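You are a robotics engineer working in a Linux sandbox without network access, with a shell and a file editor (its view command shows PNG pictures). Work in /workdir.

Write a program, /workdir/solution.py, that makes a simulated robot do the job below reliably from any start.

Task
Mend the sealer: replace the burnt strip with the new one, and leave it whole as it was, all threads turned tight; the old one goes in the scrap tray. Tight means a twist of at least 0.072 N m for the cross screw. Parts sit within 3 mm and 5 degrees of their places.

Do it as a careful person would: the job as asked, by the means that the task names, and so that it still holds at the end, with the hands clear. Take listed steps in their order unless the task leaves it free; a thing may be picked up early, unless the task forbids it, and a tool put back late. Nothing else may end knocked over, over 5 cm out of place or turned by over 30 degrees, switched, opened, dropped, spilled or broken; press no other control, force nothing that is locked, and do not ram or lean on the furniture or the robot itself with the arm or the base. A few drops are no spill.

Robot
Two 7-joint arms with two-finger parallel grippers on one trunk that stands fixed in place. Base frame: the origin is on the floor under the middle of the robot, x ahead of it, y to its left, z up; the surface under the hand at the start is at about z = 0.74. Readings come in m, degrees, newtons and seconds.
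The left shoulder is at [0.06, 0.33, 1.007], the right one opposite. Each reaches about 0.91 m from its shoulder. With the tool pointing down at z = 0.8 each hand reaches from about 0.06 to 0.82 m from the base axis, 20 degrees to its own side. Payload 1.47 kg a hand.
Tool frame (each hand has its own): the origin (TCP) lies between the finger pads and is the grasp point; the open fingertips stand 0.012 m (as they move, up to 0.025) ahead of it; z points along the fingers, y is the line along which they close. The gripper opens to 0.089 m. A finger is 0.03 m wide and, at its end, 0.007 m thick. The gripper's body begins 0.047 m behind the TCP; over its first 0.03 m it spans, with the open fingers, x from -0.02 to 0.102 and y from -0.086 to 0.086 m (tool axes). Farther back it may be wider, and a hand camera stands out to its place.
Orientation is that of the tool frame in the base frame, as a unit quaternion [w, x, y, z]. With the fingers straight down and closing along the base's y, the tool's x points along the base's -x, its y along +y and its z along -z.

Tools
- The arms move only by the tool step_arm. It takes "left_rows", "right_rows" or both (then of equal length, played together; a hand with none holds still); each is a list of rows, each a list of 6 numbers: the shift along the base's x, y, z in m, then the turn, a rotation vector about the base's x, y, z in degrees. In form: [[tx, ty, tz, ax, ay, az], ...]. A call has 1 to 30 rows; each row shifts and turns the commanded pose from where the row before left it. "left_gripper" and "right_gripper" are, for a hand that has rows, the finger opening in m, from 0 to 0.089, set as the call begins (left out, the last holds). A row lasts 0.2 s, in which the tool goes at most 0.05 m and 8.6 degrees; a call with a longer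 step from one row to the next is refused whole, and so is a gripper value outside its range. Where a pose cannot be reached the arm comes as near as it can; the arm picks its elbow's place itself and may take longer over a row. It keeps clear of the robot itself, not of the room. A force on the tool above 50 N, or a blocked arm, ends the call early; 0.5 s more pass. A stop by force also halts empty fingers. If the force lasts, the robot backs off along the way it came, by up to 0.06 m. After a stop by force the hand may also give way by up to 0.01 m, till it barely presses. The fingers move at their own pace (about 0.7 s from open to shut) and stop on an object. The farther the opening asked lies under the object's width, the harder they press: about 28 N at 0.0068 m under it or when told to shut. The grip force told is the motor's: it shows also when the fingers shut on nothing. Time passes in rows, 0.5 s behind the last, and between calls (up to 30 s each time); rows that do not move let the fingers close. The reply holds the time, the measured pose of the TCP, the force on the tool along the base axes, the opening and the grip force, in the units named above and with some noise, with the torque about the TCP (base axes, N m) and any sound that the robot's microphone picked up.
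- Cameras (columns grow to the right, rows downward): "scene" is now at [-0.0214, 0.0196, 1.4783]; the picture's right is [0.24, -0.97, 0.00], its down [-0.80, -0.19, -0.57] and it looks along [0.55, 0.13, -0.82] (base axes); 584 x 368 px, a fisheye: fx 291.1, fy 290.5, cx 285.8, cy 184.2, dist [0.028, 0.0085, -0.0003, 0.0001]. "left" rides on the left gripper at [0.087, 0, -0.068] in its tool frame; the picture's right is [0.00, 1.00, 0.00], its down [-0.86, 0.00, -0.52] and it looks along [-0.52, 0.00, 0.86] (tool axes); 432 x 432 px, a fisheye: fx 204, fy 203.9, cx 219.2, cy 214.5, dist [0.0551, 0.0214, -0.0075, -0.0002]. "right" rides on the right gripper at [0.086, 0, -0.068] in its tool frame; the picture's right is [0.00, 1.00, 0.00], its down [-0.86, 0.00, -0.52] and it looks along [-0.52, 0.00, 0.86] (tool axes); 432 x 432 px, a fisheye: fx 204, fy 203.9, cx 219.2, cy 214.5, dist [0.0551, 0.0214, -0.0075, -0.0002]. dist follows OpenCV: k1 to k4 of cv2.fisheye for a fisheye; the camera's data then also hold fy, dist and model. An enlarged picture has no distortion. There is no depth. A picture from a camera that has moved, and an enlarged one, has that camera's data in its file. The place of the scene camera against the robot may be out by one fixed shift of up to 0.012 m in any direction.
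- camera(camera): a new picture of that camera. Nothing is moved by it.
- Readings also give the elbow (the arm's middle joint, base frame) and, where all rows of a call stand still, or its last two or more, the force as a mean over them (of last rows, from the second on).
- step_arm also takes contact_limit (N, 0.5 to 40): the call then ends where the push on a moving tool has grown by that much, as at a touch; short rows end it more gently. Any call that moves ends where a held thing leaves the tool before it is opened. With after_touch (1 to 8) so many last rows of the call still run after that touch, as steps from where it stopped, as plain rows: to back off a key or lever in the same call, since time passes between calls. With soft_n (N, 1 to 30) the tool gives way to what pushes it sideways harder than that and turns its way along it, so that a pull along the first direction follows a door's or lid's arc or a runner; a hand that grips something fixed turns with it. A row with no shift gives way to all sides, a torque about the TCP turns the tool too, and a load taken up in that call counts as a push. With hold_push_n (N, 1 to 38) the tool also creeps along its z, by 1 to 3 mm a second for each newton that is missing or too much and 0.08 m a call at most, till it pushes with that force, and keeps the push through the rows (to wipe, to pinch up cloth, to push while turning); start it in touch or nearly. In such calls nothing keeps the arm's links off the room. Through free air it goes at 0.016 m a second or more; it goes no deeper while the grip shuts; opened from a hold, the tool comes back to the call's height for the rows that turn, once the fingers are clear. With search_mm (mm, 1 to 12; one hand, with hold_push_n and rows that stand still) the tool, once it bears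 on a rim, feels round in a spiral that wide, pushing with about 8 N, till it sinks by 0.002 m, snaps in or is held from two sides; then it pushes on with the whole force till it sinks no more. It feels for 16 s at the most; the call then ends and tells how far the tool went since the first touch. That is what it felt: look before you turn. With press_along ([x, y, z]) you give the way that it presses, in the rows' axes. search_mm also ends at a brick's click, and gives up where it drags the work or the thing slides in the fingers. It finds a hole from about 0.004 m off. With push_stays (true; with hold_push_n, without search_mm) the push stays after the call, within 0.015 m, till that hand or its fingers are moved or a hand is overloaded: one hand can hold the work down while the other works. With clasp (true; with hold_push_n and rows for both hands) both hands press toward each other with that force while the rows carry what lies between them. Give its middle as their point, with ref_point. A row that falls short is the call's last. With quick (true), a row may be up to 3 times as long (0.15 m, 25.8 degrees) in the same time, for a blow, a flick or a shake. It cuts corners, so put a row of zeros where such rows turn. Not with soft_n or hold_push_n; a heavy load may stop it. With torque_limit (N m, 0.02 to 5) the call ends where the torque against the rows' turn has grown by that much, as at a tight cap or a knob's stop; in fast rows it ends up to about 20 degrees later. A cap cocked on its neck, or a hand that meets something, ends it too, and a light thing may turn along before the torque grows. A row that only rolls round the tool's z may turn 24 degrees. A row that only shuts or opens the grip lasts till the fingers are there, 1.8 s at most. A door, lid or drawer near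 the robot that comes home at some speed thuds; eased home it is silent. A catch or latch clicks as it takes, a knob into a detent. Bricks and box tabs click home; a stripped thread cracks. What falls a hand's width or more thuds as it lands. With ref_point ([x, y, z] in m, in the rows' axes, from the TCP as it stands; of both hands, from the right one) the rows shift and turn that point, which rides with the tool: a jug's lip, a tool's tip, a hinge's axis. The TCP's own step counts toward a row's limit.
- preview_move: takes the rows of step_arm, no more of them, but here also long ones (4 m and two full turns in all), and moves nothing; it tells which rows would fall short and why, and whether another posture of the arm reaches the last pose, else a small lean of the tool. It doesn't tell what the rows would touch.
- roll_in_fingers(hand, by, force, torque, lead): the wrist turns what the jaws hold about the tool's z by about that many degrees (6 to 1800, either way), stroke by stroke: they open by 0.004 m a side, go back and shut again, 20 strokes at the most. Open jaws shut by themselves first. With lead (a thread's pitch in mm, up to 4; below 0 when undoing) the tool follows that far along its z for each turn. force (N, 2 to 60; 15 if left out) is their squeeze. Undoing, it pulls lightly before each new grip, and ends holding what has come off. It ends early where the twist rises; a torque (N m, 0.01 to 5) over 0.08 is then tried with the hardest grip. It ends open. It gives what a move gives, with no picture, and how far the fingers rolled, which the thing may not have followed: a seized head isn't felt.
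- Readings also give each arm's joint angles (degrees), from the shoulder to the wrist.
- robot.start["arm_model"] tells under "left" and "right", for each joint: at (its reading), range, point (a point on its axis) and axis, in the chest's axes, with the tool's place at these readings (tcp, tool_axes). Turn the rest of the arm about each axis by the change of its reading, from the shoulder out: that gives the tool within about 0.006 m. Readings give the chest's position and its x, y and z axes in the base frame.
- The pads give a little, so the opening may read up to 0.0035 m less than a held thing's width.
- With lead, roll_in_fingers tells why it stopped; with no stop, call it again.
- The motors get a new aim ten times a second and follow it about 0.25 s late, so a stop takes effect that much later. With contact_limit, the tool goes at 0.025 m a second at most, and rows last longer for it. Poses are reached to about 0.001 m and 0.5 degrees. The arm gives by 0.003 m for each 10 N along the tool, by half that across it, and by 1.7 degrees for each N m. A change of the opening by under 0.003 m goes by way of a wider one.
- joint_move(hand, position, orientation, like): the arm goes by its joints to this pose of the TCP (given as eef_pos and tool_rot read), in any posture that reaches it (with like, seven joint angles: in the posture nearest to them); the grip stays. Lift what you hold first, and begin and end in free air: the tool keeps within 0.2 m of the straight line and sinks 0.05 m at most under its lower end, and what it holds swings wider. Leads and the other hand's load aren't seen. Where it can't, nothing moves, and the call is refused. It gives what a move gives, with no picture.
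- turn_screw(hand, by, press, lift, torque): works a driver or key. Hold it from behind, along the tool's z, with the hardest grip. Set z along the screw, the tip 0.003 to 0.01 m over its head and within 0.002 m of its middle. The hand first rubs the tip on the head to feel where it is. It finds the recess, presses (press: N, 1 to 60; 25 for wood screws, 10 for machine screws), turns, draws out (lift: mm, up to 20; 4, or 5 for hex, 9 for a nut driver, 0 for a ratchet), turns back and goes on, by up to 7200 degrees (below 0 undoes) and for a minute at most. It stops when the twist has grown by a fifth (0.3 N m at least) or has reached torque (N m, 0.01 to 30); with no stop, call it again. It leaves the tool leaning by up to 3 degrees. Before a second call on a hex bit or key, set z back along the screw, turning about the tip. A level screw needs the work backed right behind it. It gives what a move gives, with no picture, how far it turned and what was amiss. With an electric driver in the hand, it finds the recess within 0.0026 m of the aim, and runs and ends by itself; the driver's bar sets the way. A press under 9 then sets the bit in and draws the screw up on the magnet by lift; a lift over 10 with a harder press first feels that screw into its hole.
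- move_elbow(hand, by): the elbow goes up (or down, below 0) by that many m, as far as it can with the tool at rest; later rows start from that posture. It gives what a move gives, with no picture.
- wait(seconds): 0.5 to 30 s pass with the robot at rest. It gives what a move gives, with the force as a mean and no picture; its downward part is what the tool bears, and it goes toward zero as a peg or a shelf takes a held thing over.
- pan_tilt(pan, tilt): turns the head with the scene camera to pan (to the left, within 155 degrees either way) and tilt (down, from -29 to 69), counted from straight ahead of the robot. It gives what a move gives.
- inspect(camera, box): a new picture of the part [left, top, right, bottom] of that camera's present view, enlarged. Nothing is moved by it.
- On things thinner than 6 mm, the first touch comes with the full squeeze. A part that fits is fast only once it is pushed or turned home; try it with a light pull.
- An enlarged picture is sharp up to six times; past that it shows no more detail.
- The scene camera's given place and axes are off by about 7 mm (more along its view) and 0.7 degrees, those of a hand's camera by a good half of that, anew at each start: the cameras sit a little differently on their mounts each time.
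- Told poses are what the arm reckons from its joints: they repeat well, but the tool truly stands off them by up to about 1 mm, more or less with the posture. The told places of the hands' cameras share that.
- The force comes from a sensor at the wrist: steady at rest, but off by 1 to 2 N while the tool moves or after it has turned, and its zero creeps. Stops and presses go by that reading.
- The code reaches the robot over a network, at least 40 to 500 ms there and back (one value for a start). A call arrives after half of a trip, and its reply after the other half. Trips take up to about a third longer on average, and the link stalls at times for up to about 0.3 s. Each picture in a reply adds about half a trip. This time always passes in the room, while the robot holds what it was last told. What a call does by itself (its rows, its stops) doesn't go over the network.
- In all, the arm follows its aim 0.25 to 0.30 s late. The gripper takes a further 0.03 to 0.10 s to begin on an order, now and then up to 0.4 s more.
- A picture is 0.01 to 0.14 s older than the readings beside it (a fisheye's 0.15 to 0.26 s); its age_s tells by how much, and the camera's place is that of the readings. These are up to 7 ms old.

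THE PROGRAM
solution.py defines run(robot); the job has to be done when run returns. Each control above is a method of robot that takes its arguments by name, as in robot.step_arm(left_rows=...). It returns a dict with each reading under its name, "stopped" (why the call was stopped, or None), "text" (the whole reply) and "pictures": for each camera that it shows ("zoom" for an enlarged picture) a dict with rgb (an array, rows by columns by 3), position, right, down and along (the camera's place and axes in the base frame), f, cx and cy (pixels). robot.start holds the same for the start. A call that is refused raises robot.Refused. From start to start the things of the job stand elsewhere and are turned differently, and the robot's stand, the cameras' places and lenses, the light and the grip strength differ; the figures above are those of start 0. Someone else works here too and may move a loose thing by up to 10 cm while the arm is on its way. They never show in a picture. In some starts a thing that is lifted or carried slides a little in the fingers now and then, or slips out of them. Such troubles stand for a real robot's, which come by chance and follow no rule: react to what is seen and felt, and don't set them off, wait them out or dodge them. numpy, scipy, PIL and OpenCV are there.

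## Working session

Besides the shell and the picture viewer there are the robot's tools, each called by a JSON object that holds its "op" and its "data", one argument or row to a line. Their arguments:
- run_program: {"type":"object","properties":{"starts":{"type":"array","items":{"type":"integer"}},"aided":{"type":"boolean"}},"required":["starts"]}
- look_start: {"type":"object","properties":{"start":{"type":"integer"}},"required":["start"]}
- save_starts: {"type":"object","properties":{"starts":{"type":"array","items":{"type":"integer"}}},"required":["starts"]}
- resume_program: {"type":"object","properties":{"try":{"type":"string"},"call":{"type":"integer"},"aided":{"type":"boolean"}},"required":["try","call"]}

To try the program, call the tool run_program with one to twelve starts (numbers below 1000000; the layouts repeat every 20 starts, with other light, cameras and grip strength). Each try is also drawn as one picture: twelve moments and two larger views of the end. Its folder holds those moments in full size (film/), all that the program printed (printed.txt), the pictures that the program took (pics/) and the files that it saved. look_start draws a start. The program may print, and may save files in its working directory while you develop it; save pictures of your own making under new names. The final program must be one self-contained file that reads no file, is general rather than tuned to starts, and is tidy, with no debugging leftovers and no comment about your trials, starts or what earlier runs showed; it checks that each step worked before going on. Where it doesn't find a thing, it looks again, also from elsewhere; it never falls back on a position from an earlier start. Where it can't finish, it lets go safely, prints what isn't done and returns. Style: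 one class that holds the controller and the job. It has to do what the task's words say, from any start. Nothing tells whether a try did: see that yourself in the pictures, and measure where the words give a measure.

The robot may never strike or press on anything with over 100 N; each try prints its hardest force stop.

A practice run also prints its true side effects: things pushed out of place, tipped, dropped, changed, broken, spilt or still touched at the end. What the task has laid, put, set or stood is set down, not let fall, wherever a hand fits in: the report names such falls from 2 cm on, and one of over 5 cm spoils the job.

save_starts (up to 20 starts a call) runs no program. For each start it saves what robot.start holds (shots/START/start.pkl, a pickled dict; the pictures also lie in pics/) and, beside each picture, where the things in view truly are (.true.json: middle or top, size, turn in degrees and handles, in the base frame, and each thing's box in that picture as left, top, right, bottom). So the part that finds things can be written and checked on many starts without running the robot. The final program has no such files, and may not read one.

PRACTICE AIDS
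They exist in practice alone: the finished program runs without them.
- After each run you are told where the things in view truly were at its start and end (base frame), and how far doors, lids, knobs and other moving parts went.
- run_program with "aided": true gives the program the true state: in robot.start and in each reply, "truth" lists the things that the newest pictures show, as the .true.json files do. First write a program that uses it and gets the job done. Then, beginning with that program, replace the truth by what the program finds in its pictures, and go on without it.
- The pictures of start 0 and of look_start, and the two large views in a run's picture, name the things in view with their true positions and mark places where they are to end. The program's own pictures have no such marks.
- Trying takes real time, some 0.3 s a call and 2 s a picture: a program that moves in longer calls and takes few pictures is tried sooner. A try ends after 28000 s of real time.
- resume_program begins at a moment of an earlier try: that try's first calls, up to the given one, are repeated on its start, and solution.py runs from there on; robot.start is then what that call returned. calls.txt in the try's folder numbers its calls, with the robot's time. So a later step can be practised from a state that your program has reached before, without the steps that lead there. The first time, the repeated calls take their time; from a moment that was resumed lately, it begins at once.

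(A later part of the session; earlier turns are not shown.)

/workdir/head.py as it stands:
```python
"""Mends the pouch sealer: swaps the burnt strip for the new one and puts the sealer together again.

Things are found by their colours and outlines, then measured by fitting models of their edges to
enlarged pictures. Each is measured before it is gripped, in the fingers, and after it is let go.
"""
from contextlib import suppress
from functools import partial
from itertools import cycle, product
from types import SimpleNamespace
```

```bash
cd /workdir && ls -la && cat plan_b.py && cat devjob.py && cat build.sh
```

```text
total 616
drwxr-xr-x   7 agent agent  4096 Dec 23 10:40 .
drwxr-xr-x  22 root  root   4096 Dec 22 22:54 ..
-rw-r--r--   1 agent agent  2381 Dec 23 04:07 audit.py
-rwxr-xr-x   1 agent agent   407 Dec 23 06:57 build.sh
-rw-r--r--   1 agent agent  3181 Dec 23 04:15 caltest.py
-rw-r--r--   1 agent agent  7455 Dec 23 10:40 devjob.py
-rw-r--r--   1 agent agent  4218 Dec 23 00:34 devlib.py
-rw-r--r--   1 agent agent  4637 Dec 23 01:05 dims.py
-rw-r--r--   1 agent agent  1957 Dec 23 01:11 dv.py
-rw-r--r--   1 agent agent   366 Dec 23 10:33 ed.py
-rw-r--r--   1 agent agent  2219 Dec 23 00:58 fit1.pkl
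-rw-r--r--   1 agent agent  1691 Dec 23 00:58 fit1.py
-rw-r--r--   1 agent agent  2899 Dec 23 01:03 fit2.pkl
-rw-r--r--   1 agent agent  2513 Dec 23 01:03 fit2.py
-rw-r--r--   1 agent agent  1904 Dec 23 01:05 fit3.py
-rw-r--r--   1 agent agent  3269 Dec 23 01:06 fit4.py
-rwxr-xr-x   1 agent agent   485 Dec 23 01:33 fm.py
-rw-r--r--   1 agent agent   436 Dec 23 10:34 head.py
-rwxr-xr-x   1 agent agent  1047 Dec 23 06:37 hs.py
-rwxr-xr-x   1 agent agent  1084 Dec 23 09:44 ins.py
-rw-r--r--   1 agent agent 56671 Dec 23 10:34 job.py
-rw-r--r--   1 agent agent 37685 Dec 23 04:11 job_v1.py
-rw-r--r--   1 agent agent 37685 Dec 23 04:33 job_v2.py
-rw-r--r--   1 agent agent 43940 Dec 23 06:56 job_v3.py
-rw-r--r--   1 agent agent 47444 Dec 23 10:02 job_v4.py
-rwxr-xr-x   1 agent agent   660 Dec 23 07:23 js.py
-rw-r--r--   1 agent agent  1722 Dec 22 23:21 kin.py
-rwxr-xr-x   1 agent agent   563 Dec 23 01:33 lg.py
-rw-r--r--   1 agent agent  5671 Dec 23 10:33 mock.py
-rw-r--r--   1 agent agent   804 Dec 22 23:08 mont.py
-rw-r--r--   1 agent agent  9164 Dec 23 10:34 parts.py
-rw-r--r--   1 agent agent  7332 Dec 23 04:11 parts_v1.py
-rw-r--r--   1 agent agent  7743 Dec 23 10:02 parts_v4.py
drwxr-xr-x   2 agent agent  4096 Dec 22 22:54 pics
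-rw-r--r--   1 agent agent   283 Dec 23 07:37 plan_a.py
-rw-r--r--   1 agent agent  4153 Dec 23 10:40 plan_b.py
-rwxr-xr-x   1 agent agent   106 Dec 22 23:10 run.sh
drwxr-xr-x 100 agent agent  4096 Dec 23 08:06 runs
-rw-r--r--   1 agent agent   408 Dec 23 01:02 sh.py
drwxr-xr-x  22 agent agent  4096 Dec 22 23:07 shots
-rw-r--r--   1 agent agent  1468 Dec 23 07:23 sim_arm.py
-rw-r--r--   1 agent agent 98995 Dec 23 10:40 solution.py
-rwxr-xr-x   1 agent agent   829 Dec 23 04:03 sp.py
-rwxr-xr-x   1 agent agent  2109 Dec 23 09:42 spells.py
drwxr-xr-x   3 agent agent  4096 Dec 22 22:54 start0
-rw-r--r--   1 agent agent  3918 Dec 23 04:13 t0.py
-rw-r--r--   1 agent agent  1694 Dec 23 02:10 t_cal.py
-rw-r--r--   1 agent agent  1296 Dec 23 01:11 t_search.py
-rwxr-xr-x   1 agent agent  1964 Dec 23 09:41 tipres.py
drwxr-xr-x   2 agent agent  4096 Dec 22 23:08 v
-rw-r--r--   1 agent agent 20981 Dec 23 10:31 vis.py
-rw-r--r--   1 agent agent 20459 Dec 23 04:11 vis_v1.py
-rw-r--r--   1 agent agent 20923 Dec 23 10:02 vis_v4.py

import random, zlib
PATH = {'pin': .16, 'arm': .12, 'driver': .45, 'new strip': .33, 'burnt strip': .36, 'cover': .25, 'left screw': .36, 'right screw': .2}
def SETUP(j):
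    j.rng = random.Random(zlib.crc32(np.asarray(j.robot.start['pictures']['scene']['rgb']).tobytes())); j.budget = None; j.inducing = 0
_act, _attempt = DevJob.act, DevJob.attempt
def act(s, side, control, **k):
    t, rows = s.held(side) if side in SIDE else None, k.get(side + '_rows')
    if s.budget and t and t.name == s.budget[0] and control == 'step_arm' and side + '_gripper' not in k and rows:
        step = np.hypot(*rows[0][:2]) + 0.1 * abs(rows[0][2])
        if step * len(rows) > s.budget[1]:
            n = int(s.budget[1] / step); rest = (s.budget[1] / step - n); s.budget = None
            s.call(control, **{**k, side + '_rows': rows[:n] + [[v * rest for v in rows[0]]]})
            w = s.opening(side); s.inducing = 1
            s.robot.step_arm(**{side + '_rows': [rows[0]], side + '_gripper': (w + 14) * MM}); s.robot.wait(seconds=0.5)
            try: return _act(s, side, 'step_arm', **{side + '_rows': [[0.] * 6], side + '_gripper': 0.})
            finally: s.inducing = 0
        s.budget[1] -= step * len(rows)
    return _act(s, side, control, **k)
DevJob.act = act
def attempt(s, title, step):
    r = _attempt(s, title, step); s.budget = None
    if r and title.startswith('T '):
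        s.log('FAILED', title, r)
        for n in KINDS:
            if n in PATH and 'screw' not in n: s.truth(n)
        _attempt(s, 'free', lambda: (s.recover(), s.free_hands())); return None
    return r
DevJob.attempt = attempt
def dropping(s, name, step, chance=1.0, path=None):
    armed = [s.rng.random() < chance]
    def go():
        if armed[0]: armed[0] = False; s.budget = [name, s.rng.uniform(0.003, path or PATH[name])]
        step()
    return go
def once(first, then):
    todo = [first]
    def go():
        if todo: todo.pop()()
        then()
    return go
def PLAN(s, L):
    S = dict(L); T = s.things
    def drag_test(name):
        t = T[name]; s.search(t); s.free_hands(); before = t.pose
        ways = s.ways_out; s.ways_out = lambda thing: [np.array([0.03 if name == 'pin' else -0.03, 0, 0])]
        try: s.make_room(t)
        finally: del s.ways_out
        s.search(t); s.log('DRAGGED', name, np.round((t.pose - before)[:3, 3] * 1000), round(heading(t.pose) - heading(before)))
    def upset(name, passes):
        t = T[name]; s.lift('left', t, False)
        s.roll_over(t)
        if passes == 2:
            real = Job.top_face
            def bottom(thing, pose):
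                a, w = real(thing, pose); return a, w
            faces = t.kind.faces; giver = t.hand
            import builtins; g = globals(); g['max'] = lambda *a, **k: builtins.min(*a, **k) if len(a) == 1 and isinstance(a[0], list) and len(a[0]) == 2 and isinstance(a[0][0], tuple) and len(a[0][0]) == 3 else builtins.max(*a, **k)
            try: s.roll_over(t)
            finally: del g['max']
        k = int(np.argmax([-(inv(a) @ t.grip)[2, 2] for a, _ in t.kind.faces])); s.log('UPSET', name, k)
        s.set_down(t.hand, t, s.on_board(*PARKING[name]) @ t.kind.upsets[k - 1]); s.lose(t); t.rested = shift(z=1)
    def strip_trip():
        t = T['new strip']; s.lift('left', t); s.travel('left', raised(T['body'].pose, 0.057) @ t.grip); s.park('left', 'new strip', 'left')
    def driver_trip():
        s.fetch_driver(); s.sight_screw(T['right screw']); s.put_driver_back()
    if MODE == 'smoke':
        a, b = s.rng.choice(['arm', 'new strip']), s.rng.choice(['arm', 'pin', 'driver']); n = s.rng.choice((1, 2))
        return [L[0], ('T pin', dropping(s, 'pin', L[1][1], 0.7)), L[2], L[3],
                ('T drag', lambda: drag_test(b)),
                ('T upset', once(lambda: upset(a, n), lambda: s.park('left', a, 'left'))),
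                ('T strip', dropping(s, 'new strip', strip_trip, 1.0 * (a == 'arm'))),
                ('T driver', dropping(s, 'driver', driver_trip, 1.0, 1.3)),
                ('T arm', dropping(s, 'arm', S['set the arm in its fork'], 1.0, 0.13)), ('T pin in', S['push the hinge pin in']), L[-1]]
    return L


# ================================================================ DEV HOOKS
import pickle, time, os, traceback
np.set_printoptions(precision=2, suppress=True, linewidth=200)
def overlay(view, form, seen, covers):
    im = np.ascontiguousarray(view['image'][:, :, ::-1]).astype(np.uint8)
    pts, px, n, sc, sl = expected_edges(view, form, seen, covers)
    if len(pts):
        off, cl = find_edges(view, px, n, np.maximum(np.maximum(0.4, 3 * sl) * sc, 1.9))
        for u, o, c, s in zip(px, off, cl, sc * sl):
            cv2.circle(im, tuple(int(round(v * 4)) for v in u), 4, (0, 255, 0) if c > .3 and abs(o) < 2 * np.hypot(.4, s) else (255, 0, 255), -1, cv2.LINE_AA, 2)
    return cv2.resize(im, (400, 400)), len(pts)
LASTMARK = [0]; _adjust = adjust
def adjust(*a, **k):
    r = _adjust(*a, **k); LASTMARK[0] = r[1]; return r
class DevJob(Job):
    def __init__(s, robot):
        s.f = open('log.txt', 'w', buffering=1); print(os.getcwd(), file=s.f); s.n = 0; s.t0 = time.time(); s.first = 0; s.nfit = 0
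        os.makedirs('fits', exist_ok=True)
        if RESUME:
            s.robot = robot; d = pickle.load(open(RESUME, 'rb')); s.__dict__.update(d); s.pans = cycle((0, 14, -14))
            for t in s.things.values(): t.kind = KINDS[t.name]
            for t in s.things.values(): t.doubt = STEADY if t.name == 'body' else AT_REST
            s.note(robot.start)
            if SYNC: s.call('wait', seconds=0.5); s.aim = dict(s.tool)
        else: super().__init__(robot)
    def log(s, *a): print(f"{s.n:4d} {s.reading.get('time_s', 0):6.0f}", *a, file=s.f)
    def call(s, control, **k):
        s.n += 1
        if time.time() - s.t0 > CAP: raise TimeoutError
        r = super().call(control, **k)
        if control not in ('camera', 'inspect') and (control != 'wait' or r.get('sound')):
            h = s.lasthand = k.get('hand') or ('left' if 'left_rows' in k else 'right' if 'right_rows' in k else getattr(s, 'lasthand', 'left')); T = s.tool[h]
            extra = ' | '.join(l for l in r['text'].split('\n') if l and not l.startswith(('time_s', 'left_', 'right_', 'left joints', 'right joints', 'chest', 'head pan')))
            extra = extra.replace("the commanded pose now lies on the row's line, as far along as the tool got", '').replace('the force on the tool changed by as much as was asked', 'TOUCH')
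            s.log('  ', control[:5], h[0], len(k.get(h + '_rows', ())), np.round(T[:3, 3] * 1000, 1), np.round(rotvec(T @ DOWN), 1), 'F', r[h + '_ft_force'], 'w', round(s.opening(h), 1), [round(q) for q in r[h + '_joint angles']] if control != 'step_arm' or len(k[h + '_rows']) > 14 else '', extra[:400])
            if control == 'turn_screw': s.log('  turn', {a: b for a, b in r.items() if not a.startswith(('left', 'right', 'chest', 'head', 'text', 'pictures', 'truth'))})
        return r
    def match(s, thing, views, doubt, span):
        pose, mark = super().match(thing, views, doubt, span); s.nfit += 1
        b = s.things['body'].pose
        s.log(f'fit{s.nfit}', thing.name, 'H' if thing.hand else '', f'{mark:.2f}', 'moved', apart(thing.pose, pose), 'at', apart(b, pose) if b is not None and thing.name != 'body' else apart(np.eye(4), pose))
        if (mark < SAVE_BELOW) and views:
            ims = [overlay(v, thing.kind.form, inv(v['pose']) @ pose, s.covers(v, thing)) for v in views]
            ims = [i for i, n in ims if n > 2][-5:] or [ims[0][0]]
            cv2.imwrite(f'fits/{s.nfit}.jpg', np.hstack(ims))
        pickle.dump(dict(name=thing.name, pose=thing.pose, result=pose, mark=mark, doubt=doubt, span=span, hand=thing.hand, tool=dict(s.tool), views=[{k: x for k, x in v.items() if k != 'image'} for v in views], things={n: t.pose for n, t in s.things.items() if t.pose is not None and t is not thing}), open(f'fits/{s.nfit}.pkl', 'wb'))
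        return pose, mark
    def truth(s, name):
        t = s.reading.get('truth') or []
        t = t.get('things', []) if isinstance(t, dict) else t
        key = {'cover': 'strip cover', 'arm': 'sealer arm', 'driver': 'screwdriver', 'body': 'sealer body', 'tray': 'scrap tray'}.get(name, name.split()[-1] if 'screw' in name else name)
        b = s.things['body'].pose
        for x in t:
            if key in x['name'] and (key != 'screw' or 'driver' not in x['name']) and 'centre' in x:
                s.log('  truth', x['name'], np.round((np.array(x['centre']) - b[:3, 3]) * 1000), 'yaw', x.get('yaw'), 'tilt', x.get('tilt'), 'z', np.round((np.array(x.get('foot_top_z', [0, 0])) - b[2, 3]) * 1000))
    def spot(s, thing, hand, point):
        r = super().spot(thing, hand, point)
        s.log('SPOT', thing.name, hand, r and apart(s.things['body'].pose, thing.pose), 'askew' * (thing.doubt is ASKEW)); s.truth(thing.name)
        return r
    def release(s, hand, thing, pose):
        try: super().release(hand, thing, pose)
        finally: s.log('RELEASED', thing.name, None if thing.pose is None else apart(pose, thing.pose)); s.truth(thing.name)
    def calibrate(s, hand):
        try: super().calibrate(hand)
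        finally: s.log('CAL', hand, f'{LASTMARK[0]:.2f}', s.correction.get(hand), apart(np.eye(4), s.things['body'].pose))
    def steps(s):
        L = PLAN(s, super().steps()); s.titles = [t for t, _ in L]
        return L[s.first:LAST]
    def attempt(s, title, step):
        if title in getattr(s, 'titles', ()):
            k = s.titles.index(title); s.log('STEP', k, title, f'real {time.time() - s.t0:.0f}')
            d = {a: b for a, b in s.__dict__.items() if a not in ('robot', 'f', 't0', 'pans')}; d['first'] = k
            d['things'] = {n: SimpleNamespace(**{**t.__dict__, 'kind': None}) for n, t in s.things.items()}
            if not os.path.exists(f'state{k}.pkl'): pickle.dump(d, open(f'state{k}.pkl', 'wb'))
        def logged():
            try: step()
            except (RuntimeError, s.robot.Refused) as e: s.log('TROUBLE', e); raise
        return super().attempt(title, logged)
    def sight_driver(s):
        ok = super().sight_driver(); g = inv(s.things['driver'].grip)
        s.log('DRIVER', ok, 'tip', np.round((g @ BIT)[:3, 3] * 1000, 1), 'lean', np.round(np.degrees(g[:2, 1]), 1), 'w', round(s.opening('left'), 1)); s.truth('driver')
        return ok
    def sight_screw(s, screw):
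        h = super().sight_screw(screw); s.log('HEIGHT', screw.name, round(h * 1000, 1), 'threaded', s.threaded.get(screw.name)); s.truth(screw.name)
        return h
    def drag(s, hand, thing, start, way, pressing):
        s.log('DRAG', thing.name, hand, np.round(way * 1000), 'from', apart(s.things['body'].pose, thing.pose), 'pressing' * pressing)
        super().drag(hand, thing, start, way, pressing)
    def roll_over(s, thing):
        s.log('ROLL', thing.name, thing.hand, np.round(thing.grip[:3, 2], 1)); super().roll_over(thing)
    def note(s, reply):
        held = [t for t in s.things.values() if t.hand]; super().note(reply)
        for t in held:
            if not t.hand: s.log('SLIP', t.name, 'induced' if getattr(s, 'inducing', 0) else 'real', apart(s.things['body'].pose, t.last))
    def let_go(s):
        if LETGO: super().let_go()
def run(robot):
    j = DevJob(robot); SETUP(j)
    try: j.run()
    except TimeoutError: j.log('CAPPED'); return
    except Exception: j.log(traceback.format_exc()); raise
    if LAST and LAST < len(j.titles): j.attempt(j.titles[LAST], lambda: None)
    j.log('END', f'real {time.time() - j.t0:.0f}')
def PLAN(s, L): return L
def SETUP(j): pass
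#!/bin/bash
# ./build.sh            -> final program ; ./build.sh "RESUME=None; LAST=4" [plan.py] -> with dev hooks
cd /workdir
if [ -z "$1" ]; then cat head.py vis.py parts.py job.py > solution.py
else (cat head.py vis.py parts.py job.py; echo; echo "RESUME=None; SYNC=False; CAP=4500; LAST=None; SAVE_BELOW=0.72; LETGO=False; TRIES=3; $1"; cat devjob.py $2) > solution.py; fi
python3 -c "import solution"
```

```bash
cd /workdir && sed -n 1,560p job.py
```

```text
# ---------------------------------------------------------------- the job

BOARD_TOP, TABLE_TOP = 0.752, 0.74
SIDE = {"left": 1, "right": -1}
OTHER = {"left": "right", "right": "left"}
DOWN = turn(y=180)
POSTURE = [20, -30, -20, 120, -10, 80, -70]
TWIST = 0.12
TRIES = 6

# How far a thing may lie from where it is believed to be (mm, degrees): as a rule, and at most.
# The axes are the thing's own with z up, or the tool's if it is held.
AT_REST = (4, 4, 0.7, 0.25, 0, 3), (15, 15, 0, 0, 0, 6)
ASKEW = (4, 4, 4, 2, 4, 3), (14, 14, 16, 12, 0, 6)
STEADY = (1.2, 1.2, 0.5, 0.12, 0, 0.15), (3, 3, 0, 0, 0, 0)
IN_HOLE = (0.4, 0.4, 3, 0, 0, 0), (0, 0, 5, 0, 0, 0)
FROM_AFAR = (10, 10, 10, 0.7, 0.7, 3), (40, 24, 0, 0, 0, 5)
IN_FINGERS = (3, 0.4, 0.6, 0.7, 2, 0.7), (12, 0, 12, 3, 10, 3)
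END_ON = (3, 0.4, 0.3, 1.5, 4, 0), (5, 0, 0, 3, 10, 0)
SLIPPING = (5, 0.4, 5, 1.5, 5, 0.7), (25, 0, 35, 0, 40, 0)

# Where things are laid down meanwhile: x and y (mm) and the turn, in the sealer's axes.
PARKING = {"pin": (-20, 275, -90), "arm": (-105, 0, 0), "cover": (140, -180, 0), "driver": (-110, -380, 0),
           "new strip": (-155, 0, 0), "burnt strip": (-155, 0, 0), "left screw": (90, 0, 0), "right screw": (90, 0, 0)}

# How the parts go in (mm): the last stretch, how short of its end and how far off they may seem, and the way to a wall.
FITTING = {"strip": ((0, 0, 10), 3.3, 2.5, (0, 0, 0)), "cover": ((0, 0, 13), 3.3, 2.5, (0, 0, 0)),
           "screw": ((0, 0, 10), 2.3, 6.5, (0, 0, 0)), "arm": ((0, 0, 28), 3.3, 5.5, (0, 5, 0)),
           "pin": ((0, -48, 0), 2.0, 2.3, (0, 0, 0))}
FEELING = [0.55 * k ** 0.5 * np.array([np.cos(2.4 * k), np.sin(2.4 * k)]) for k in range(14)]
BENEATH = {"pin": "arm", "cover": "new strip", "left screw": "cover"}

# The driver: where the hands meet over the sealer, the left and the right hand's grip on it, and its tip.
MEETING = shift(0.085, -0.02, 0.94) @ turn(z=180) @ turn(x=-45)
FROM_BEHIND = shift(y=-24 * MM) @ turn(x=-90) @ turn(z=180)
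BY_NECK = shift(0, 38 * MM, 16 * MM) @ turn(z=-90) @ DOWN
BIT = shift(y=152.5 * MM)


class Job:
    """Holds the controller and does the job. A step that goes wrong raises RuntimeError and is tried anew."""

    def __init__(self, robot):
        self.robot = robot
        self.things = {name: SimpleNamespace(name=name, kind=model, doubt=STEADY if name == "body" else AT_REST,
                                             pose=None, last=None, rested=None, bound=None,
                                             hand=None, grip=None, width=0, proper=True, balked=0)
                       for name, model in KINDS.items()}
        self.reading, self.tool, self.settled = {}, {}, True
        self.offset = {hand: np.zeros(3) for hand in SIDE}
        self.note(robot.start)
        self.aim = dict(self.tool)
        self.cameras = {name: make_view(picture) for name, picture in robot.start["pictures"].items()}
        self.mount = {hand: inv(self.tool[hand]) @ self.cameras[hand]["told"] for hand in SIDE}
        self.shoulder = {hand: np.add(robot.start["chest position"], robot.start["arm_model"][hand]["point"][0])
                         for hand in SIDE}
        self.correction = {}
        self.threaded = {"right screw": False, "left screw": False}
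        self.misses = 0
        self.blocked = []
        self.pans = cycle((0, 14, -14))
        self.anchor = self.driver_home = None

    def steps(self):
        return [("find the sealer", self.find_sealer),
                ("pull the hinge pin", lambda: self.park("left", "pin", "left")),
                ("lift off the arm", lambda: self.park("left", "arm", "left")),
                ("find the tools", self.find_tools),
                ("undo the right screw", lambda: self.undo("right screw")),
                ("undo the left screw", lambda: self.undo("left screw")),
                ("lay the driver down", self.put_driver_back),
                ("take out the right screw", lambda: self.take_out("right screw")),
                ("take out the left screw", lambda: self.take_out("left screw")),
                ("lift off the cover", lambda: self.park("right", "cover", "right")),
                ("lay the burnt strip in the scrap tray", self.scrap),
                ("set the new strip on its pegs", lambda: self.install("left", "new strip")),
                ("set the cover on", lambda: self.install("right", "cover")),
                ("set the left screw in", lambda: self.install("right", "left screw")),
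                ("set the right screw in", lambda: self.install("right", "right screw")),
                ("tighten the left screw", lambda: self.tighten("left screw")),
                ("tighten the right screw", lambda: self.tighten("right screw")),
                ("put the driver back", self.put_driver_back),
                ("set the arm in its fork", lambda: self.install("left", "arm")),
                ("push the hinge pin in", lambda: self.install("left", "pin")),
                ("clear the hands", self.clear_hands)]

    def run(self):
        steps = self.steps()
        for number, (title, step) in enumerate(steps):
            trouble = self.attempt(title, step)
            if trouble:
                self.let_go()
                print(f"Gave up: {trouble}. Not done: {'; '.join(title for title, _ in steps[number:])}.")
                return
        print("The sealer is mended.")

    def attempt(self, title, step):
        """Tries a step a few times; gives the last trouble, or None once it has worked."""
        trouble = None
        for _ in range(TRIES):
            try:
                if trouble:
                    self.recover()
                step()
                return None
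            except (RuntimeError, self.robot.Refused) as error:
                trouble = str(error)
                print(f"Trying to {title}: {trouble}.")
        return trouble

    # ------------------------------------------------------------ the controller

    def call(self, control, **arguments):
        reply = getattr(self.robot, control)(**arguments)
        self.note(reply)
        return reply

    def note(self, reply):
        """Takes in the readings, and notices a thing that has left the fingers."""
        self.reading.update({key: value for key, value in reply.items() if key != "pictures"})
        for hand in SIDE:
            if hand + "_eef_pos" in reply:
                pose = shift(*reply[hand + "_eef_pos"] + self.offset[hand])
                pose[:3, :3] = Rotation.from_quat(np.roll(reply[hand + "_tool_rot"], -1)).as_matrix()
                self.set_tool(hand, pose)
                thing = self.held(hand)
                if thing and self.opening(hand) < 0.45 * thing.width:
                    self.lose(thing)

    def set_tool(self, hand, pose):
        self.tool[hand] = pose
        thing = self.held(hand)
        if thing:
            thing.pose = pose @ inv(thing.grip)

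    def held(self, hand):
        return next((thing for thing in self.things.values() if thing.hand == hand), None)

    def lose(self, thing):
        thing.last, thing.pose, thing.hand, thing.doubt = thing.pose, None, None, AT_REST

    def opening(self, hand):
        return self.reading[hand + "_opening"] / MM

    def act(self, side, control, **arguments):
        """A call that moves one hand; it must not cost either hand what it holds."""
        held = [thing for thing in self.things.values() if thing.hand]
        reply = self.call(control, **arguments)
        self.settled = control == "wait"
        if reply["stopped"] or control not in ("step_arm", "wait") or "hold_push_n" in arguments:
            self.aim[side] = self.tool[side]
        for thing in held:
            if not thing.hand:
                raise RuntimeError(f"the {thing.name} slipped out of the fingers")
        return reply

    def stay(self, hand, **options):
        self.act(hand, "step_arm", **{hand + "_rows": [[0.0] * 6]}, **options)

    def set_fingers(self, hand, opening):
        self.stay(hand, **{hand + "_gripper": min(opening, 89) * MM})

    def spin(self, hand, goal):
        """The turn to the goal: the long way round where the wrist cannot go the short one."""
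        short = rotvec(goal @ inv(self.aim[hand]))
        now = self.swivel(hand, self.aim[hand])
        now += 360 * round((self.reading[hand + "_joint angles"][6] - POSTURE[6] - now) / 360)
        wound = abs(SIDE[hand] * (self.swivel(hand, goal) - now) - short[2]) > 180
        return short - 360 * unit(short) if wound and abs(short[2]) > 0.8 * np.linalg.norm(short) > 20 else short

    def glide(self, hand, goal, pace=0.03, touch=None, exact=True):
        """A straight move by rows of 'pace' m. With 'touch' (N) it tells whether a touch has ended it.

        Rows count from the commanded pose, which the tool follows in small jumps; so that pose is tracked.
        """
        way, spin = goal[:3, 3] - self.aim[hand][:3, 3], self.spin(hand, goal)
        count = int(max(np.linalg.norm(way) / pace, np.linalg.norm(spin) / min(400 * pace, 7))) + 1
        row = [float(value) for value in np.r_[way, spin] / count]
        options = {"contact_limit": touch} if touch else {}
        for done in range(0, count, 30):
            stop = self.act(hand, "step_arm", **{hand + "_rows": [row] * min(30, count - done)}, **options)["stopped"]
            if stop and "held thing" in stop:
                return self.glide(hand, goal, pace, touch, exact)
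            if stop and touch and "force" in stop:
                return True
            if stop:
                raise RuntimeError(f"the {hand} arm stopped ({stop})")
        miss = apart(goal, self.tool[hand])
        if np.linalg.norm(miss[:3]) > 6 or np.linalg.norm(miss[3:]) > 4:
            self.aim[hand] = self.tool[hand]
            if exact:
                raise RuntimeError(f"the {hand} arm fell short of its aim")
        else:
            self.aim[hand] = nudge(goal, 0.25 * miss)
        return False

    def pull(self, hand, goal):
        """A slow move with a limited force, tried a few times; tells whether it got there."""
        return not all(self.glide(hand, goal, 0.004, touch=13, exact=False) for _ in range(3))

    def back_off(self, hand, by):
        if not self.pull(hand, self.aim[hand] @ shift(z=-by)):
            raise RuntimeError(f"the {hand} hand is held fast")

    def bumps(self, points, margin, but=()):
        return any(touches(apply(inv(thing.pose), points), thing.kind.form, margin) for thing in self.things.values()
                   if thing.pose is not None and thing.name not in but)

    def travel(self, hand, goal):
        """Goes to the goal on a straight line, whose ends are raised no more than it takes to clear everything."""
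        start, thing = self.aim[hand], self.held(hand)
        points = filling(gripper(self.opening(hand), camera=True))
        if thing:
            points = np.vstack([points, apply(inv(thing.grip), filling(thing.kind.form))])
        way, spin = goal[:3, 3] - start[:3, 3], self.spin(hand, goal)

        def clear(heights):
            for share in np.linspace(0, 1, 3 + int(np.linalg.norm(way) / 0.02 + np.linalg.norm(spin) / 8)):
                pose = turn(*spin * share) @ start
                pose[:3, 3] = *(start[:2, 3] + way[:2] * share), np.interp(share, (0, 1), heights)
                placed = apply(pose, points)
                if placed[:, 2].min() < BOARD_TOP + 0.04 or self.bumps(placed, 0.012, [thing.name] if thing else []):
                    return False
            return True

        if np.linalg.norm(way[:2]) > 0.004 or np.linalg.norm(spin) > 3:
            heights = np.array([start[2, 3], goal[2, 3]])
            while heights.min() < 1.15 and not clear(heights):
                heights = np.maximum(heights, heights.min() + 0.01)
            if heights[0] > start[2, 3]:
                self.glide(hand, raised(start, heights[0] - start[2, 3]), 0.015)
            self.glide(hand, raised(goal, heights[1] - goal[2, 3]))
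        if np.abs(apart(self.aim[hand], goal)).max() > 0.7 and self.glide(hand, goal, 0.005, touch=8):
            raise RuntimeError(f"the {hand} hand has met something on its way")

    def relax(self, hand, goal):
        """Travels to a goal in free air, and there brings the elbow back if it has wandered."""
        self.travel(hand, goal)
        if abs(self.reading[hand + "_joint angles"][0] - POSTURE[0]) > 22:
            like = [*POSTURE[:6], float(POSTURE[6] + self.swivel(hand, goal))]
            quaternion = np.roll(Rotation.from_matrix(goal[:3, :3]).as_quat(), 1).tolist()
            with suppress(self.robot.Refused):
                self.act(hand, "joint_move", hand=hand, position=goal[:3, 3].tolist(), orientation=quaternion, like=like)

    def unwind(self, hand):
        """Relaxes an arm high over the board if its shoulder has turned far."""
        if abs(self.reading[hand + "_joint angles"][0] - 30) > 60:
            self.relax(hand, self.on_board(-40, 150 * SIDE[hand], 90 * SIDE[hand], 340) @ DOWN)

    def stand_by(self, hand):
        """Takes an empty hand out of the way."""
        if not self.held(hand):
            self.relax(hand, shift(0.33, 0.5 * SIDE[hand], 1.05) @ turn(z=90 * SIDE[hand]) @ DOWN)

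    @staticmethod
    def swivel(hand, pose):
        """How far the wrist has to turn from its usual stand, in which the camera is on the inner side."""
        return (SIDE[hand] * heading(pose) + 40) % 360 - 130

    def reaches(self, hand, pose):
        x, y, z = apply(pose, (0, 0, -0.27)) - self.shoulder[hand]
        return (np.hypot(x, y) > 0.195 and np.linalg.norm([x, y, max(z, 0.2)]) < 0.72
                and -SIDE[hand] * y < min(2.7 * x, 0.63) and -100 < self.swivel(hand, pose) < 200)

    def on_board(self, x, y, angle=0.0, z=0.0):
        """A pose on the board, from mm and degrees in the sealer's axes."""
        return self.things["body"].pose @ shift(x * MM, y * MM, (z - DECK_HEIGHT) * MM) @ turn(z=angle)

    def over_board(self, points, margin=0):
        """Which of the points lie over the board, that many mm from its edge."""
        places, (low, high) = apply(inv(self.things["body"].pose), points)[:, :2] / MM, np.transpose(BOARD)
        return ((places > low + margin) & (places < high - margin)).all(1)

    def sunk(self, thing, pose, share):
        """Tells whether a thing, shrunk to that share, would reach into the board, the table or another thing."""
        points = apply(pose, filling(thing.kind.form, share))
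        floor = np.where(self.over_board(points), BOARD_TOP, TABLE_TOP) - 0.003
        return (points[:, 2] < floor).any() or self.bumps(points, -0.001, [thing.name])

    # ------------------------------------------------------------ seeing

    def camera_pose(self, camera):
        told = self.tool[camera] @ self.mount[camera] if camera in SIDE else self.cameras[camera]["told"]
        return nudge(told, self.correction.get(camera, np.zeros(6)))

    def snap(self, camera, point=None, size=None):
< truncated lines 289-291 >
...camera, "wait", seconds=0.5)
        if point is None:
            view = self.cameras[camera] = make_view(self.call("camera", camera=camera)["pictures"][camera])
        else:
            whole, near = self.cameras[camera], apply(inv(self.camera_pose(camera)), point)
            middle, (rows, columns) = project(whole, near), whole["image"].shape[:2]
            if near[2] < 0.02 or not inside(whole, middle, 8):
                return None
            half = np.clip(whole["lens"]["f"] * size / 2 / np.linalg.norm(near), 30, 0.33 * rows)
            middle = np.clip(middle, half, (columns - half, rows - half))
            box = [int(value) for value in np.r_[middle - half, middle + half]]
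            view = make_view(self.call("inspect", camera=camera, box=box)["pictures"]["zoom"])
        if camera in SIDE:
            view["told"] = shift(*self.offset[camera]) @ view["told"]
            self.set_tool(camera, view["told"] @ inv(self.mount[camera]))
        view["pose"] = self.camera_pose(camera)
        view["hands"] = [(gripper(self.opening(hand), hand != camera), self.tool[hand]) for hand in SIDE]
        return view

    def covers(self, view, but, margin=0.0):
        """What may hide a thing in a view: the hands and the other things."""
        others = [(thing.kind.form, thing.pose, margin - 0.3 * MM) for thing in self.things.values()
                  if thing.pose is not None and thing is not but]
        hands = [(form, pose, margin + 0.3 * MM) for form, pose in view["hands"]]
        return [(form, inv(view["pose"]) @ pose, grown) for form, pose, grown in hands + others]

    def look(self, hand, *things):
        """Enlarged pictures of the things' telling spots, and the whole view if a thing is long."""
        views = [self.snap(hand)] if any(len(thing.kind.spots) > 1 for thing in things) else []
        palm = gripper(89)["solids"][:1]
        for thing in things:
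            for *spot, size in thing.kind.spots:
                point = apply(thing.pose, np.multiply(spot, MM))
                if not hidden(apply(inv(self.tool[hand]), [point]), self.mount[hand][:3, 3], palm, 0)[0]:
                    views.append(self.snap(hand, point, size * MM))
        return [view for view in views if view]

    def match(self, thing, views, doubt, span):
        """The pose near the believed one in which a thing best matches the views, and its mark.

        A picture tells depth poorly, so a thing whose height is well known keeps it, and its tilt.
        """
        terms = [(view, thing.kind.form, inv(view["pose"]) @ thing.pose, self.covers(view, thing)) for view in views]
        axes = ((2, 1, 0), (0, 2, 1), (0, 1, 2))[np.abs(thing.pose[2, :3]).argmax()]
        if thing.hand:
            axes = np.abs(thing.grip[:3, :3]).argmax(1)
        order = np.r_[axes, np.add(axes, 3)]
        by, mark = best_nudge(terms, np.take(doubt, order), np.take(span, order),
                              *(0.88, 0.12) if thing.hand else (SURE, 0.05))
        pose = thing.pose @ by
        if doubt[2] < 1 and not thing.hand:
            pose[:3, :3] = (turn(z=rotvec(pose @ inv(thing.pose))[2]) @ thing.pose)[:3, :3]
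            pose[2, 3] = thing.pose[2, 3]
        return pose, mark

    def measure(self, thing, views, doubt=None, least=PASSABLE):
        """Brings a thing's pose up to date; tells whether it was seen."""
        pose, mark = self.match(thing, views, *doubt or thing.doubt)
        if mark < least:
            return False
        if thing.hand:
            thing.grip = inv(pose) @ self.tool[thing.hand]
        self.move(thing, pose)
        return True

    def check_grip(self, thing, views):
        """Measures a held thing and tells whether it was seen. One that has slid far needs a new grip."""
        if self.measure(thing, views):
            return True
        thing.proper = False
        return self.measure(thing, views, SLIPPING, SURE)

    def move(self, thing, pose):
        """Corrects a thing's pose; what is on the sealer or fixed beside it follows the sealer's."""
        if thing.name == "body":
            for name in PLACES:
                part = self.things[name]
                if not part.hand and self.in_place(part, 7):
                    part.pose = pose @ inv(thing.pose) @ part.pose
            self.things["fixtures"].pose = pose
        thing.pose = pose

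    def in_place(self, thing, within):
        if thing.pose is None:
            return False
        place = self.things["body"].pose @ PLACES[thing.name]
        ways = either_way(place) if thing.kind.grip[3] == 0 else [place]
        offs = [np.linalg.norm(np.reshape(apart(way, thing.pose), (2, 3)), axis=1) for way in ways]
        return any(off[0] < within and off[1] < 2 + within for off in offs)

    def guesses(self, thing, views, supports):
        """Where the views suggest that a thing lies on one of the supports: its footing there, likeliest first."""
        model, found = thing.kind, []
        cell = np.clip(min(half for _, half, _, _ in model.paint) / 6, 1.5, 4)
        for support, area in supports:
            for view in filter(None, views):
                level, covers = raised(support, model.top * MM), self.covers(view, thing, 0.005)
                found += [(score, support @ shift(x, y) @ turn(z=angle))
                          for score, x, y, angle in sightings(view, model.paint, level, area, cell, covers)]
        found.sort(key=lambda one: -one[0])
        return [footing for score, footing in found[:5] if score > max(0.45, 0.6 * found[0][0])]

    def settle(self, thing, footing, lie, eye):
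        """How a thing that seems from the eye to have that footing would come to rest on what is beneath it."""
        ray = eye - raised(footing, thing.kind.top * MM)[:3, 3]
        poses = (shift(*ray * (height - footing[2, 3]) / ray[2]) @ footing @ turn(x=tilt) @ lie
                 for height in np.arange(TABLE_TOP, BOARD_TOP + 0.12, 0.003)
                 for tilt in (0, 5, -5, 10, -10, 16, -16, 24, -24, 34, -34))
        return next((pose for pose in poses if not self.sunk(thing, pose, 1.0)), footing @ lie)

    def notions(self, thing, hand, point):
        """How a thing may lie near a point, likeliest first: each time a few rival poses, and their doubt.

        It may be where it lay or was bound for, or wherever something looks like it. Once it has been
        handled, it may also lie on the sealer, on its side or askew.
        """
        model, handled, eye = thing.kind, thing.rested is not None, self.camera_pose(hand)[:3, 3]
        known = [pose for pose in (thing.rested, thing.bound)
                 if pose is not None and np.linalg.norm((pose[:3, 3] - point)[:2]) < 0.15]
        yield from (([pose], AT_REST) for pose in known)
        views = [self.snap(hand, point + (x, y, 0), 0.2) for x in (-0.07, 0.07) for y in (-0.07, 0.07)
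                 ] if model.length < 30 else [self.snap(hand)]
        supports = [(self.on_board(0, 0), TABLE), (self.things["body"].pose, DECK)][:1 + handled]
        footings, lies = self.guesses(thing, views, supports), model.lies + model.upsets * handled
        yield from (([footing @ lie for lie in lies], AT_REST) for footing in footings)
        if handled:
            yield from (([pose], ASKEW) for pose in known)
            yield from (([self.settle(thing, footing, lie, eye) for lie in lies], ASKEW) for footing in footings[:3])

    def spot(self, thing, hand, point):
        """Looks for a thing under a hand, near a point; tells whether it was found."""
        best = None, FOUND, AT_REST
        try:
            for poses, doubt in self.notions(thing, hand, point):
                view, fits = self.snap(hand, poses[0][:3, 3], (1.3 * thing.kind.length + 50) * MM), []
                for thing.pose in poses:
                    pose, mark = self.match(thing, [view] if view else [], *doubt)
                    fits.append((pose, mark - 0.1 * (len(fits) >= len(thing.kind.lies))))
                thing.pose, mark = max(fits, key=lambda fit: fit[1])
                if mark > 0.4:
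                    pose, mark = self.match(thing, self.look(hand, thing), *doubt)
                    if mark > best[1] and (self.expected(thing, pose) or not self.sunk(thing, pose, 0.6)):
                        best = pose, mark, doubt
                if best[1] >= SURE:
                    break
        finally:
            thing.pose, _, thing.doubt = best
        return thing.pose is not None

    @staticmethod
    def expected(thing, pose):
        """Tells whether a pose is about that in which a thing lay before, or for which it was bound."""
        return any(known is not None and np.linalg.norm(apart(known, pose)[:3]) < 12 and known[:3, 2] @ pose[:3, 2] > 0.85
                   for known in (thing.rested, thing.bound))

    def places_to_look(self, thing):
        """Where a thing was last, where the head's camera suspects it, and then the whole board."""
        if thing.last is not None:
            yield thing.last
        if any(colour in COLOURS for colour, *_ in thing.kind.paint):
            self.clear_hands()
            yield from self.guesses(thing, self.overview(), [(self.on_board(0, 0), TABLE)])[:3]
        yield from (self.on_board(x, y) for x in (-100, 110) for y in (300, 100, -100, -300))

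    def overview(self):
        return [self.snap("scene", (0.45, y, BOARD_TOP), 0.62) for y in (0.02, -0.23, 0.27)]

    def search(self, thing):
        """Finds a thing whose place is not known, with a hand's camera from above."""
        if thing.pose is not None:
            return
        self.free_hands()
        for place in self.places_to_look(thing):
            spot = np.clip(apart(self.things["body"].pose, place)[:2], (-120, -380), (110, 330))
            point = self.on_board(*spot)[:3, 3]
            goals = {hand: shift(*point + (0, 0, 0.24)) @ turn(z=90 * side) @ DOWN for hand, side in SIDE.items()}
            hand = min(SIDE, key=lambda one: (not self.reaches(one, goals[one]), one not in self.correction,
                                              -SIDE[one] * point[1]))
            self.prepare(hand)
            self.travel(hand, goals[hand])
            if self.spot(thing, hand, point):
                return
        raise RuntimeError(f"the {thing.name} is nowhere to be seen")

    def find_sealer(self):
        sealer, body = self.things["sealer"], self.things["body"]
        for thing in self.things.values():
            thing.pose = None
        self.clear_hands()
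        self.call("pan_tilt", pan=next(self.pans), tilt=56)
        self.snap("scene")
        found = []
        for footing in self.guesses(sealer, self.overview(), [(shift(z=BOARD_TOP), ((200, 850), (-500, 500)))])[:2]:
            view = self.snap("scene", footing[:3, 3], 0.48)
            for lie in sealer.kind.lies if view else ():
                sealer.pose = footing @ lie
                found.append(self.match(sealer, [view], *FROM_AFAR))
        sealer.pose = None
        pose, mark = max(found, key=lambda one: one[1], default=(None, 0))
        if mark < 0.35:
            raise RuntimeError("the sealer is nowhere to be seen")
        body.pose = shift(*pose[:2, 3], BOARD_TOP) @ turn(z=heading(pose)) @ body.kind.lies[0]
        for name in set(PLACES) - {"new strip"}:
            self.things[name].pose = body.pose @ PLACES[name]
        self.move(body, body.pose)
        self.prepare("left")
        for name in PLACES:
            self.things[name].rested = self.things[name].pose
        self.search(self.things["new strip"])

    def find_tools(self):
        self.prepare("right")
        for name in ("tray", "driver", "left holder", "right holder"):
            self.search(self.things[name])
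        self.driver_home = self.things["driver"].pose

    def calibrate(self, hand):
        """Finds how a hand's camera truly sits, from its fingers and from the sealer seen from three sides.

        The arm's readings get an offset, so that both hands agree on where the sealer is.
        """
        body, side, mount = self.things["body"], SIDE[hand], self.mount[hand]
        rough, fingers, terms, offsets = body.pose, [], [], []

        def seen(numbers, view, station):
            """The numbers: the camera's error, the sealer's, and the arm's at each station."""
            sealer = nudge(rough, numbers[6:12] + numbers[12 + 6 * station:18 + 6 * station])
            return inv(nudge(view["told"], numbers[:6])) @ sealer

        self.travel(hand, self.on_board(-90, 200 * side, 90 * side, 190) @ DOWN)
        for opening in (89, 50):
            self.set_fingers(hand, opening)
            view = self.snap(hand, apply(self.tool[hand], (0, 0, 0.01)), (opening + 50) * MM)
            fingers += 2 * [(view, finger_edges(self.opening(hand)))]
        by, _ = best_nudge([(view, form, inv(mount), []) for view, form in fingers],
                           (4, 4, 6, 0, 0, 0), (10, 10, 16, 0, 0, 0))
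        self.correction[hand] = apart(mount, inv(by) @ mount)
        for station, (x, y, angle) in enumerate(((0, -60, 90), (0, 200, 90), (0, 140, 0), (-20, 140, 180))):
            self.travel(hand, self.on_board(x, y * side, angle * side, 190) @ DOWN)
            views = self.look(hand, body)
            for span in ((25, 25, 0, 0, 0, 0), (6, 6, 4, 0, 0, 0)):
                self.move(body, self.match(body, views, (8, 8, 3, 0.5, 0.5, 1), span)[0])
            offsets += list(apart(rough, body.pose))
            terms += [(view, body.kind.form, partial(seen, view=view, station=station), self.covers(view, body))
                      for view in views]
            self.move(body, rough)
        terms += [(view, form, lambda numbers: inv(nudge(mount, numbers[:6])), []) for view, form in fingers]
        doubt = [4, 4, 7, 0.5, 0.5, 0.5, 15, 15, 1, 0, 0, 1.5] + [0.6, 0.6, 0.6, 0.1, 0.1, 0.1] * 4
        numbers, mark = adjust(terms, doubt, (2, 2, 1.5, 1, 0.6, 0.4), np.r_[self.correction[hand], [0] * 6, offsets])
        if mark < PASSABLE:
            raise RuntimeError(f"the {hand} camera's views of the sealer disagree")
        self.correction[hand], measured = numbers[:6], nudge(rough, numbers[6:12])
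        if OTHER[hand] not in self.correction:
            self.anchor = raised(measured, (rough - measured)[2, 3])
        self.offset[hand] = (self.anchor - measured)[:3, 3]
        self.aim[hand], self.tool[hand] = (shift(*self.offset[hand]) @ poses[hand] for poses in (self.aim, self.tool))

    def prepare(self, hand):
        """Makes a hand ready to work: the other one out of its way, its camera calibrated."""
        self.stand_by(OTHER[hand])
        if hand not in self.correction:
            try:
                self.calibrate(hand)
            except RuntimeError:
                self.correction.pop(hand, None)
                raise
        self.move(self.things["body"], self.anchor)

    # ------------------------------------------------------------ picking and placing
```

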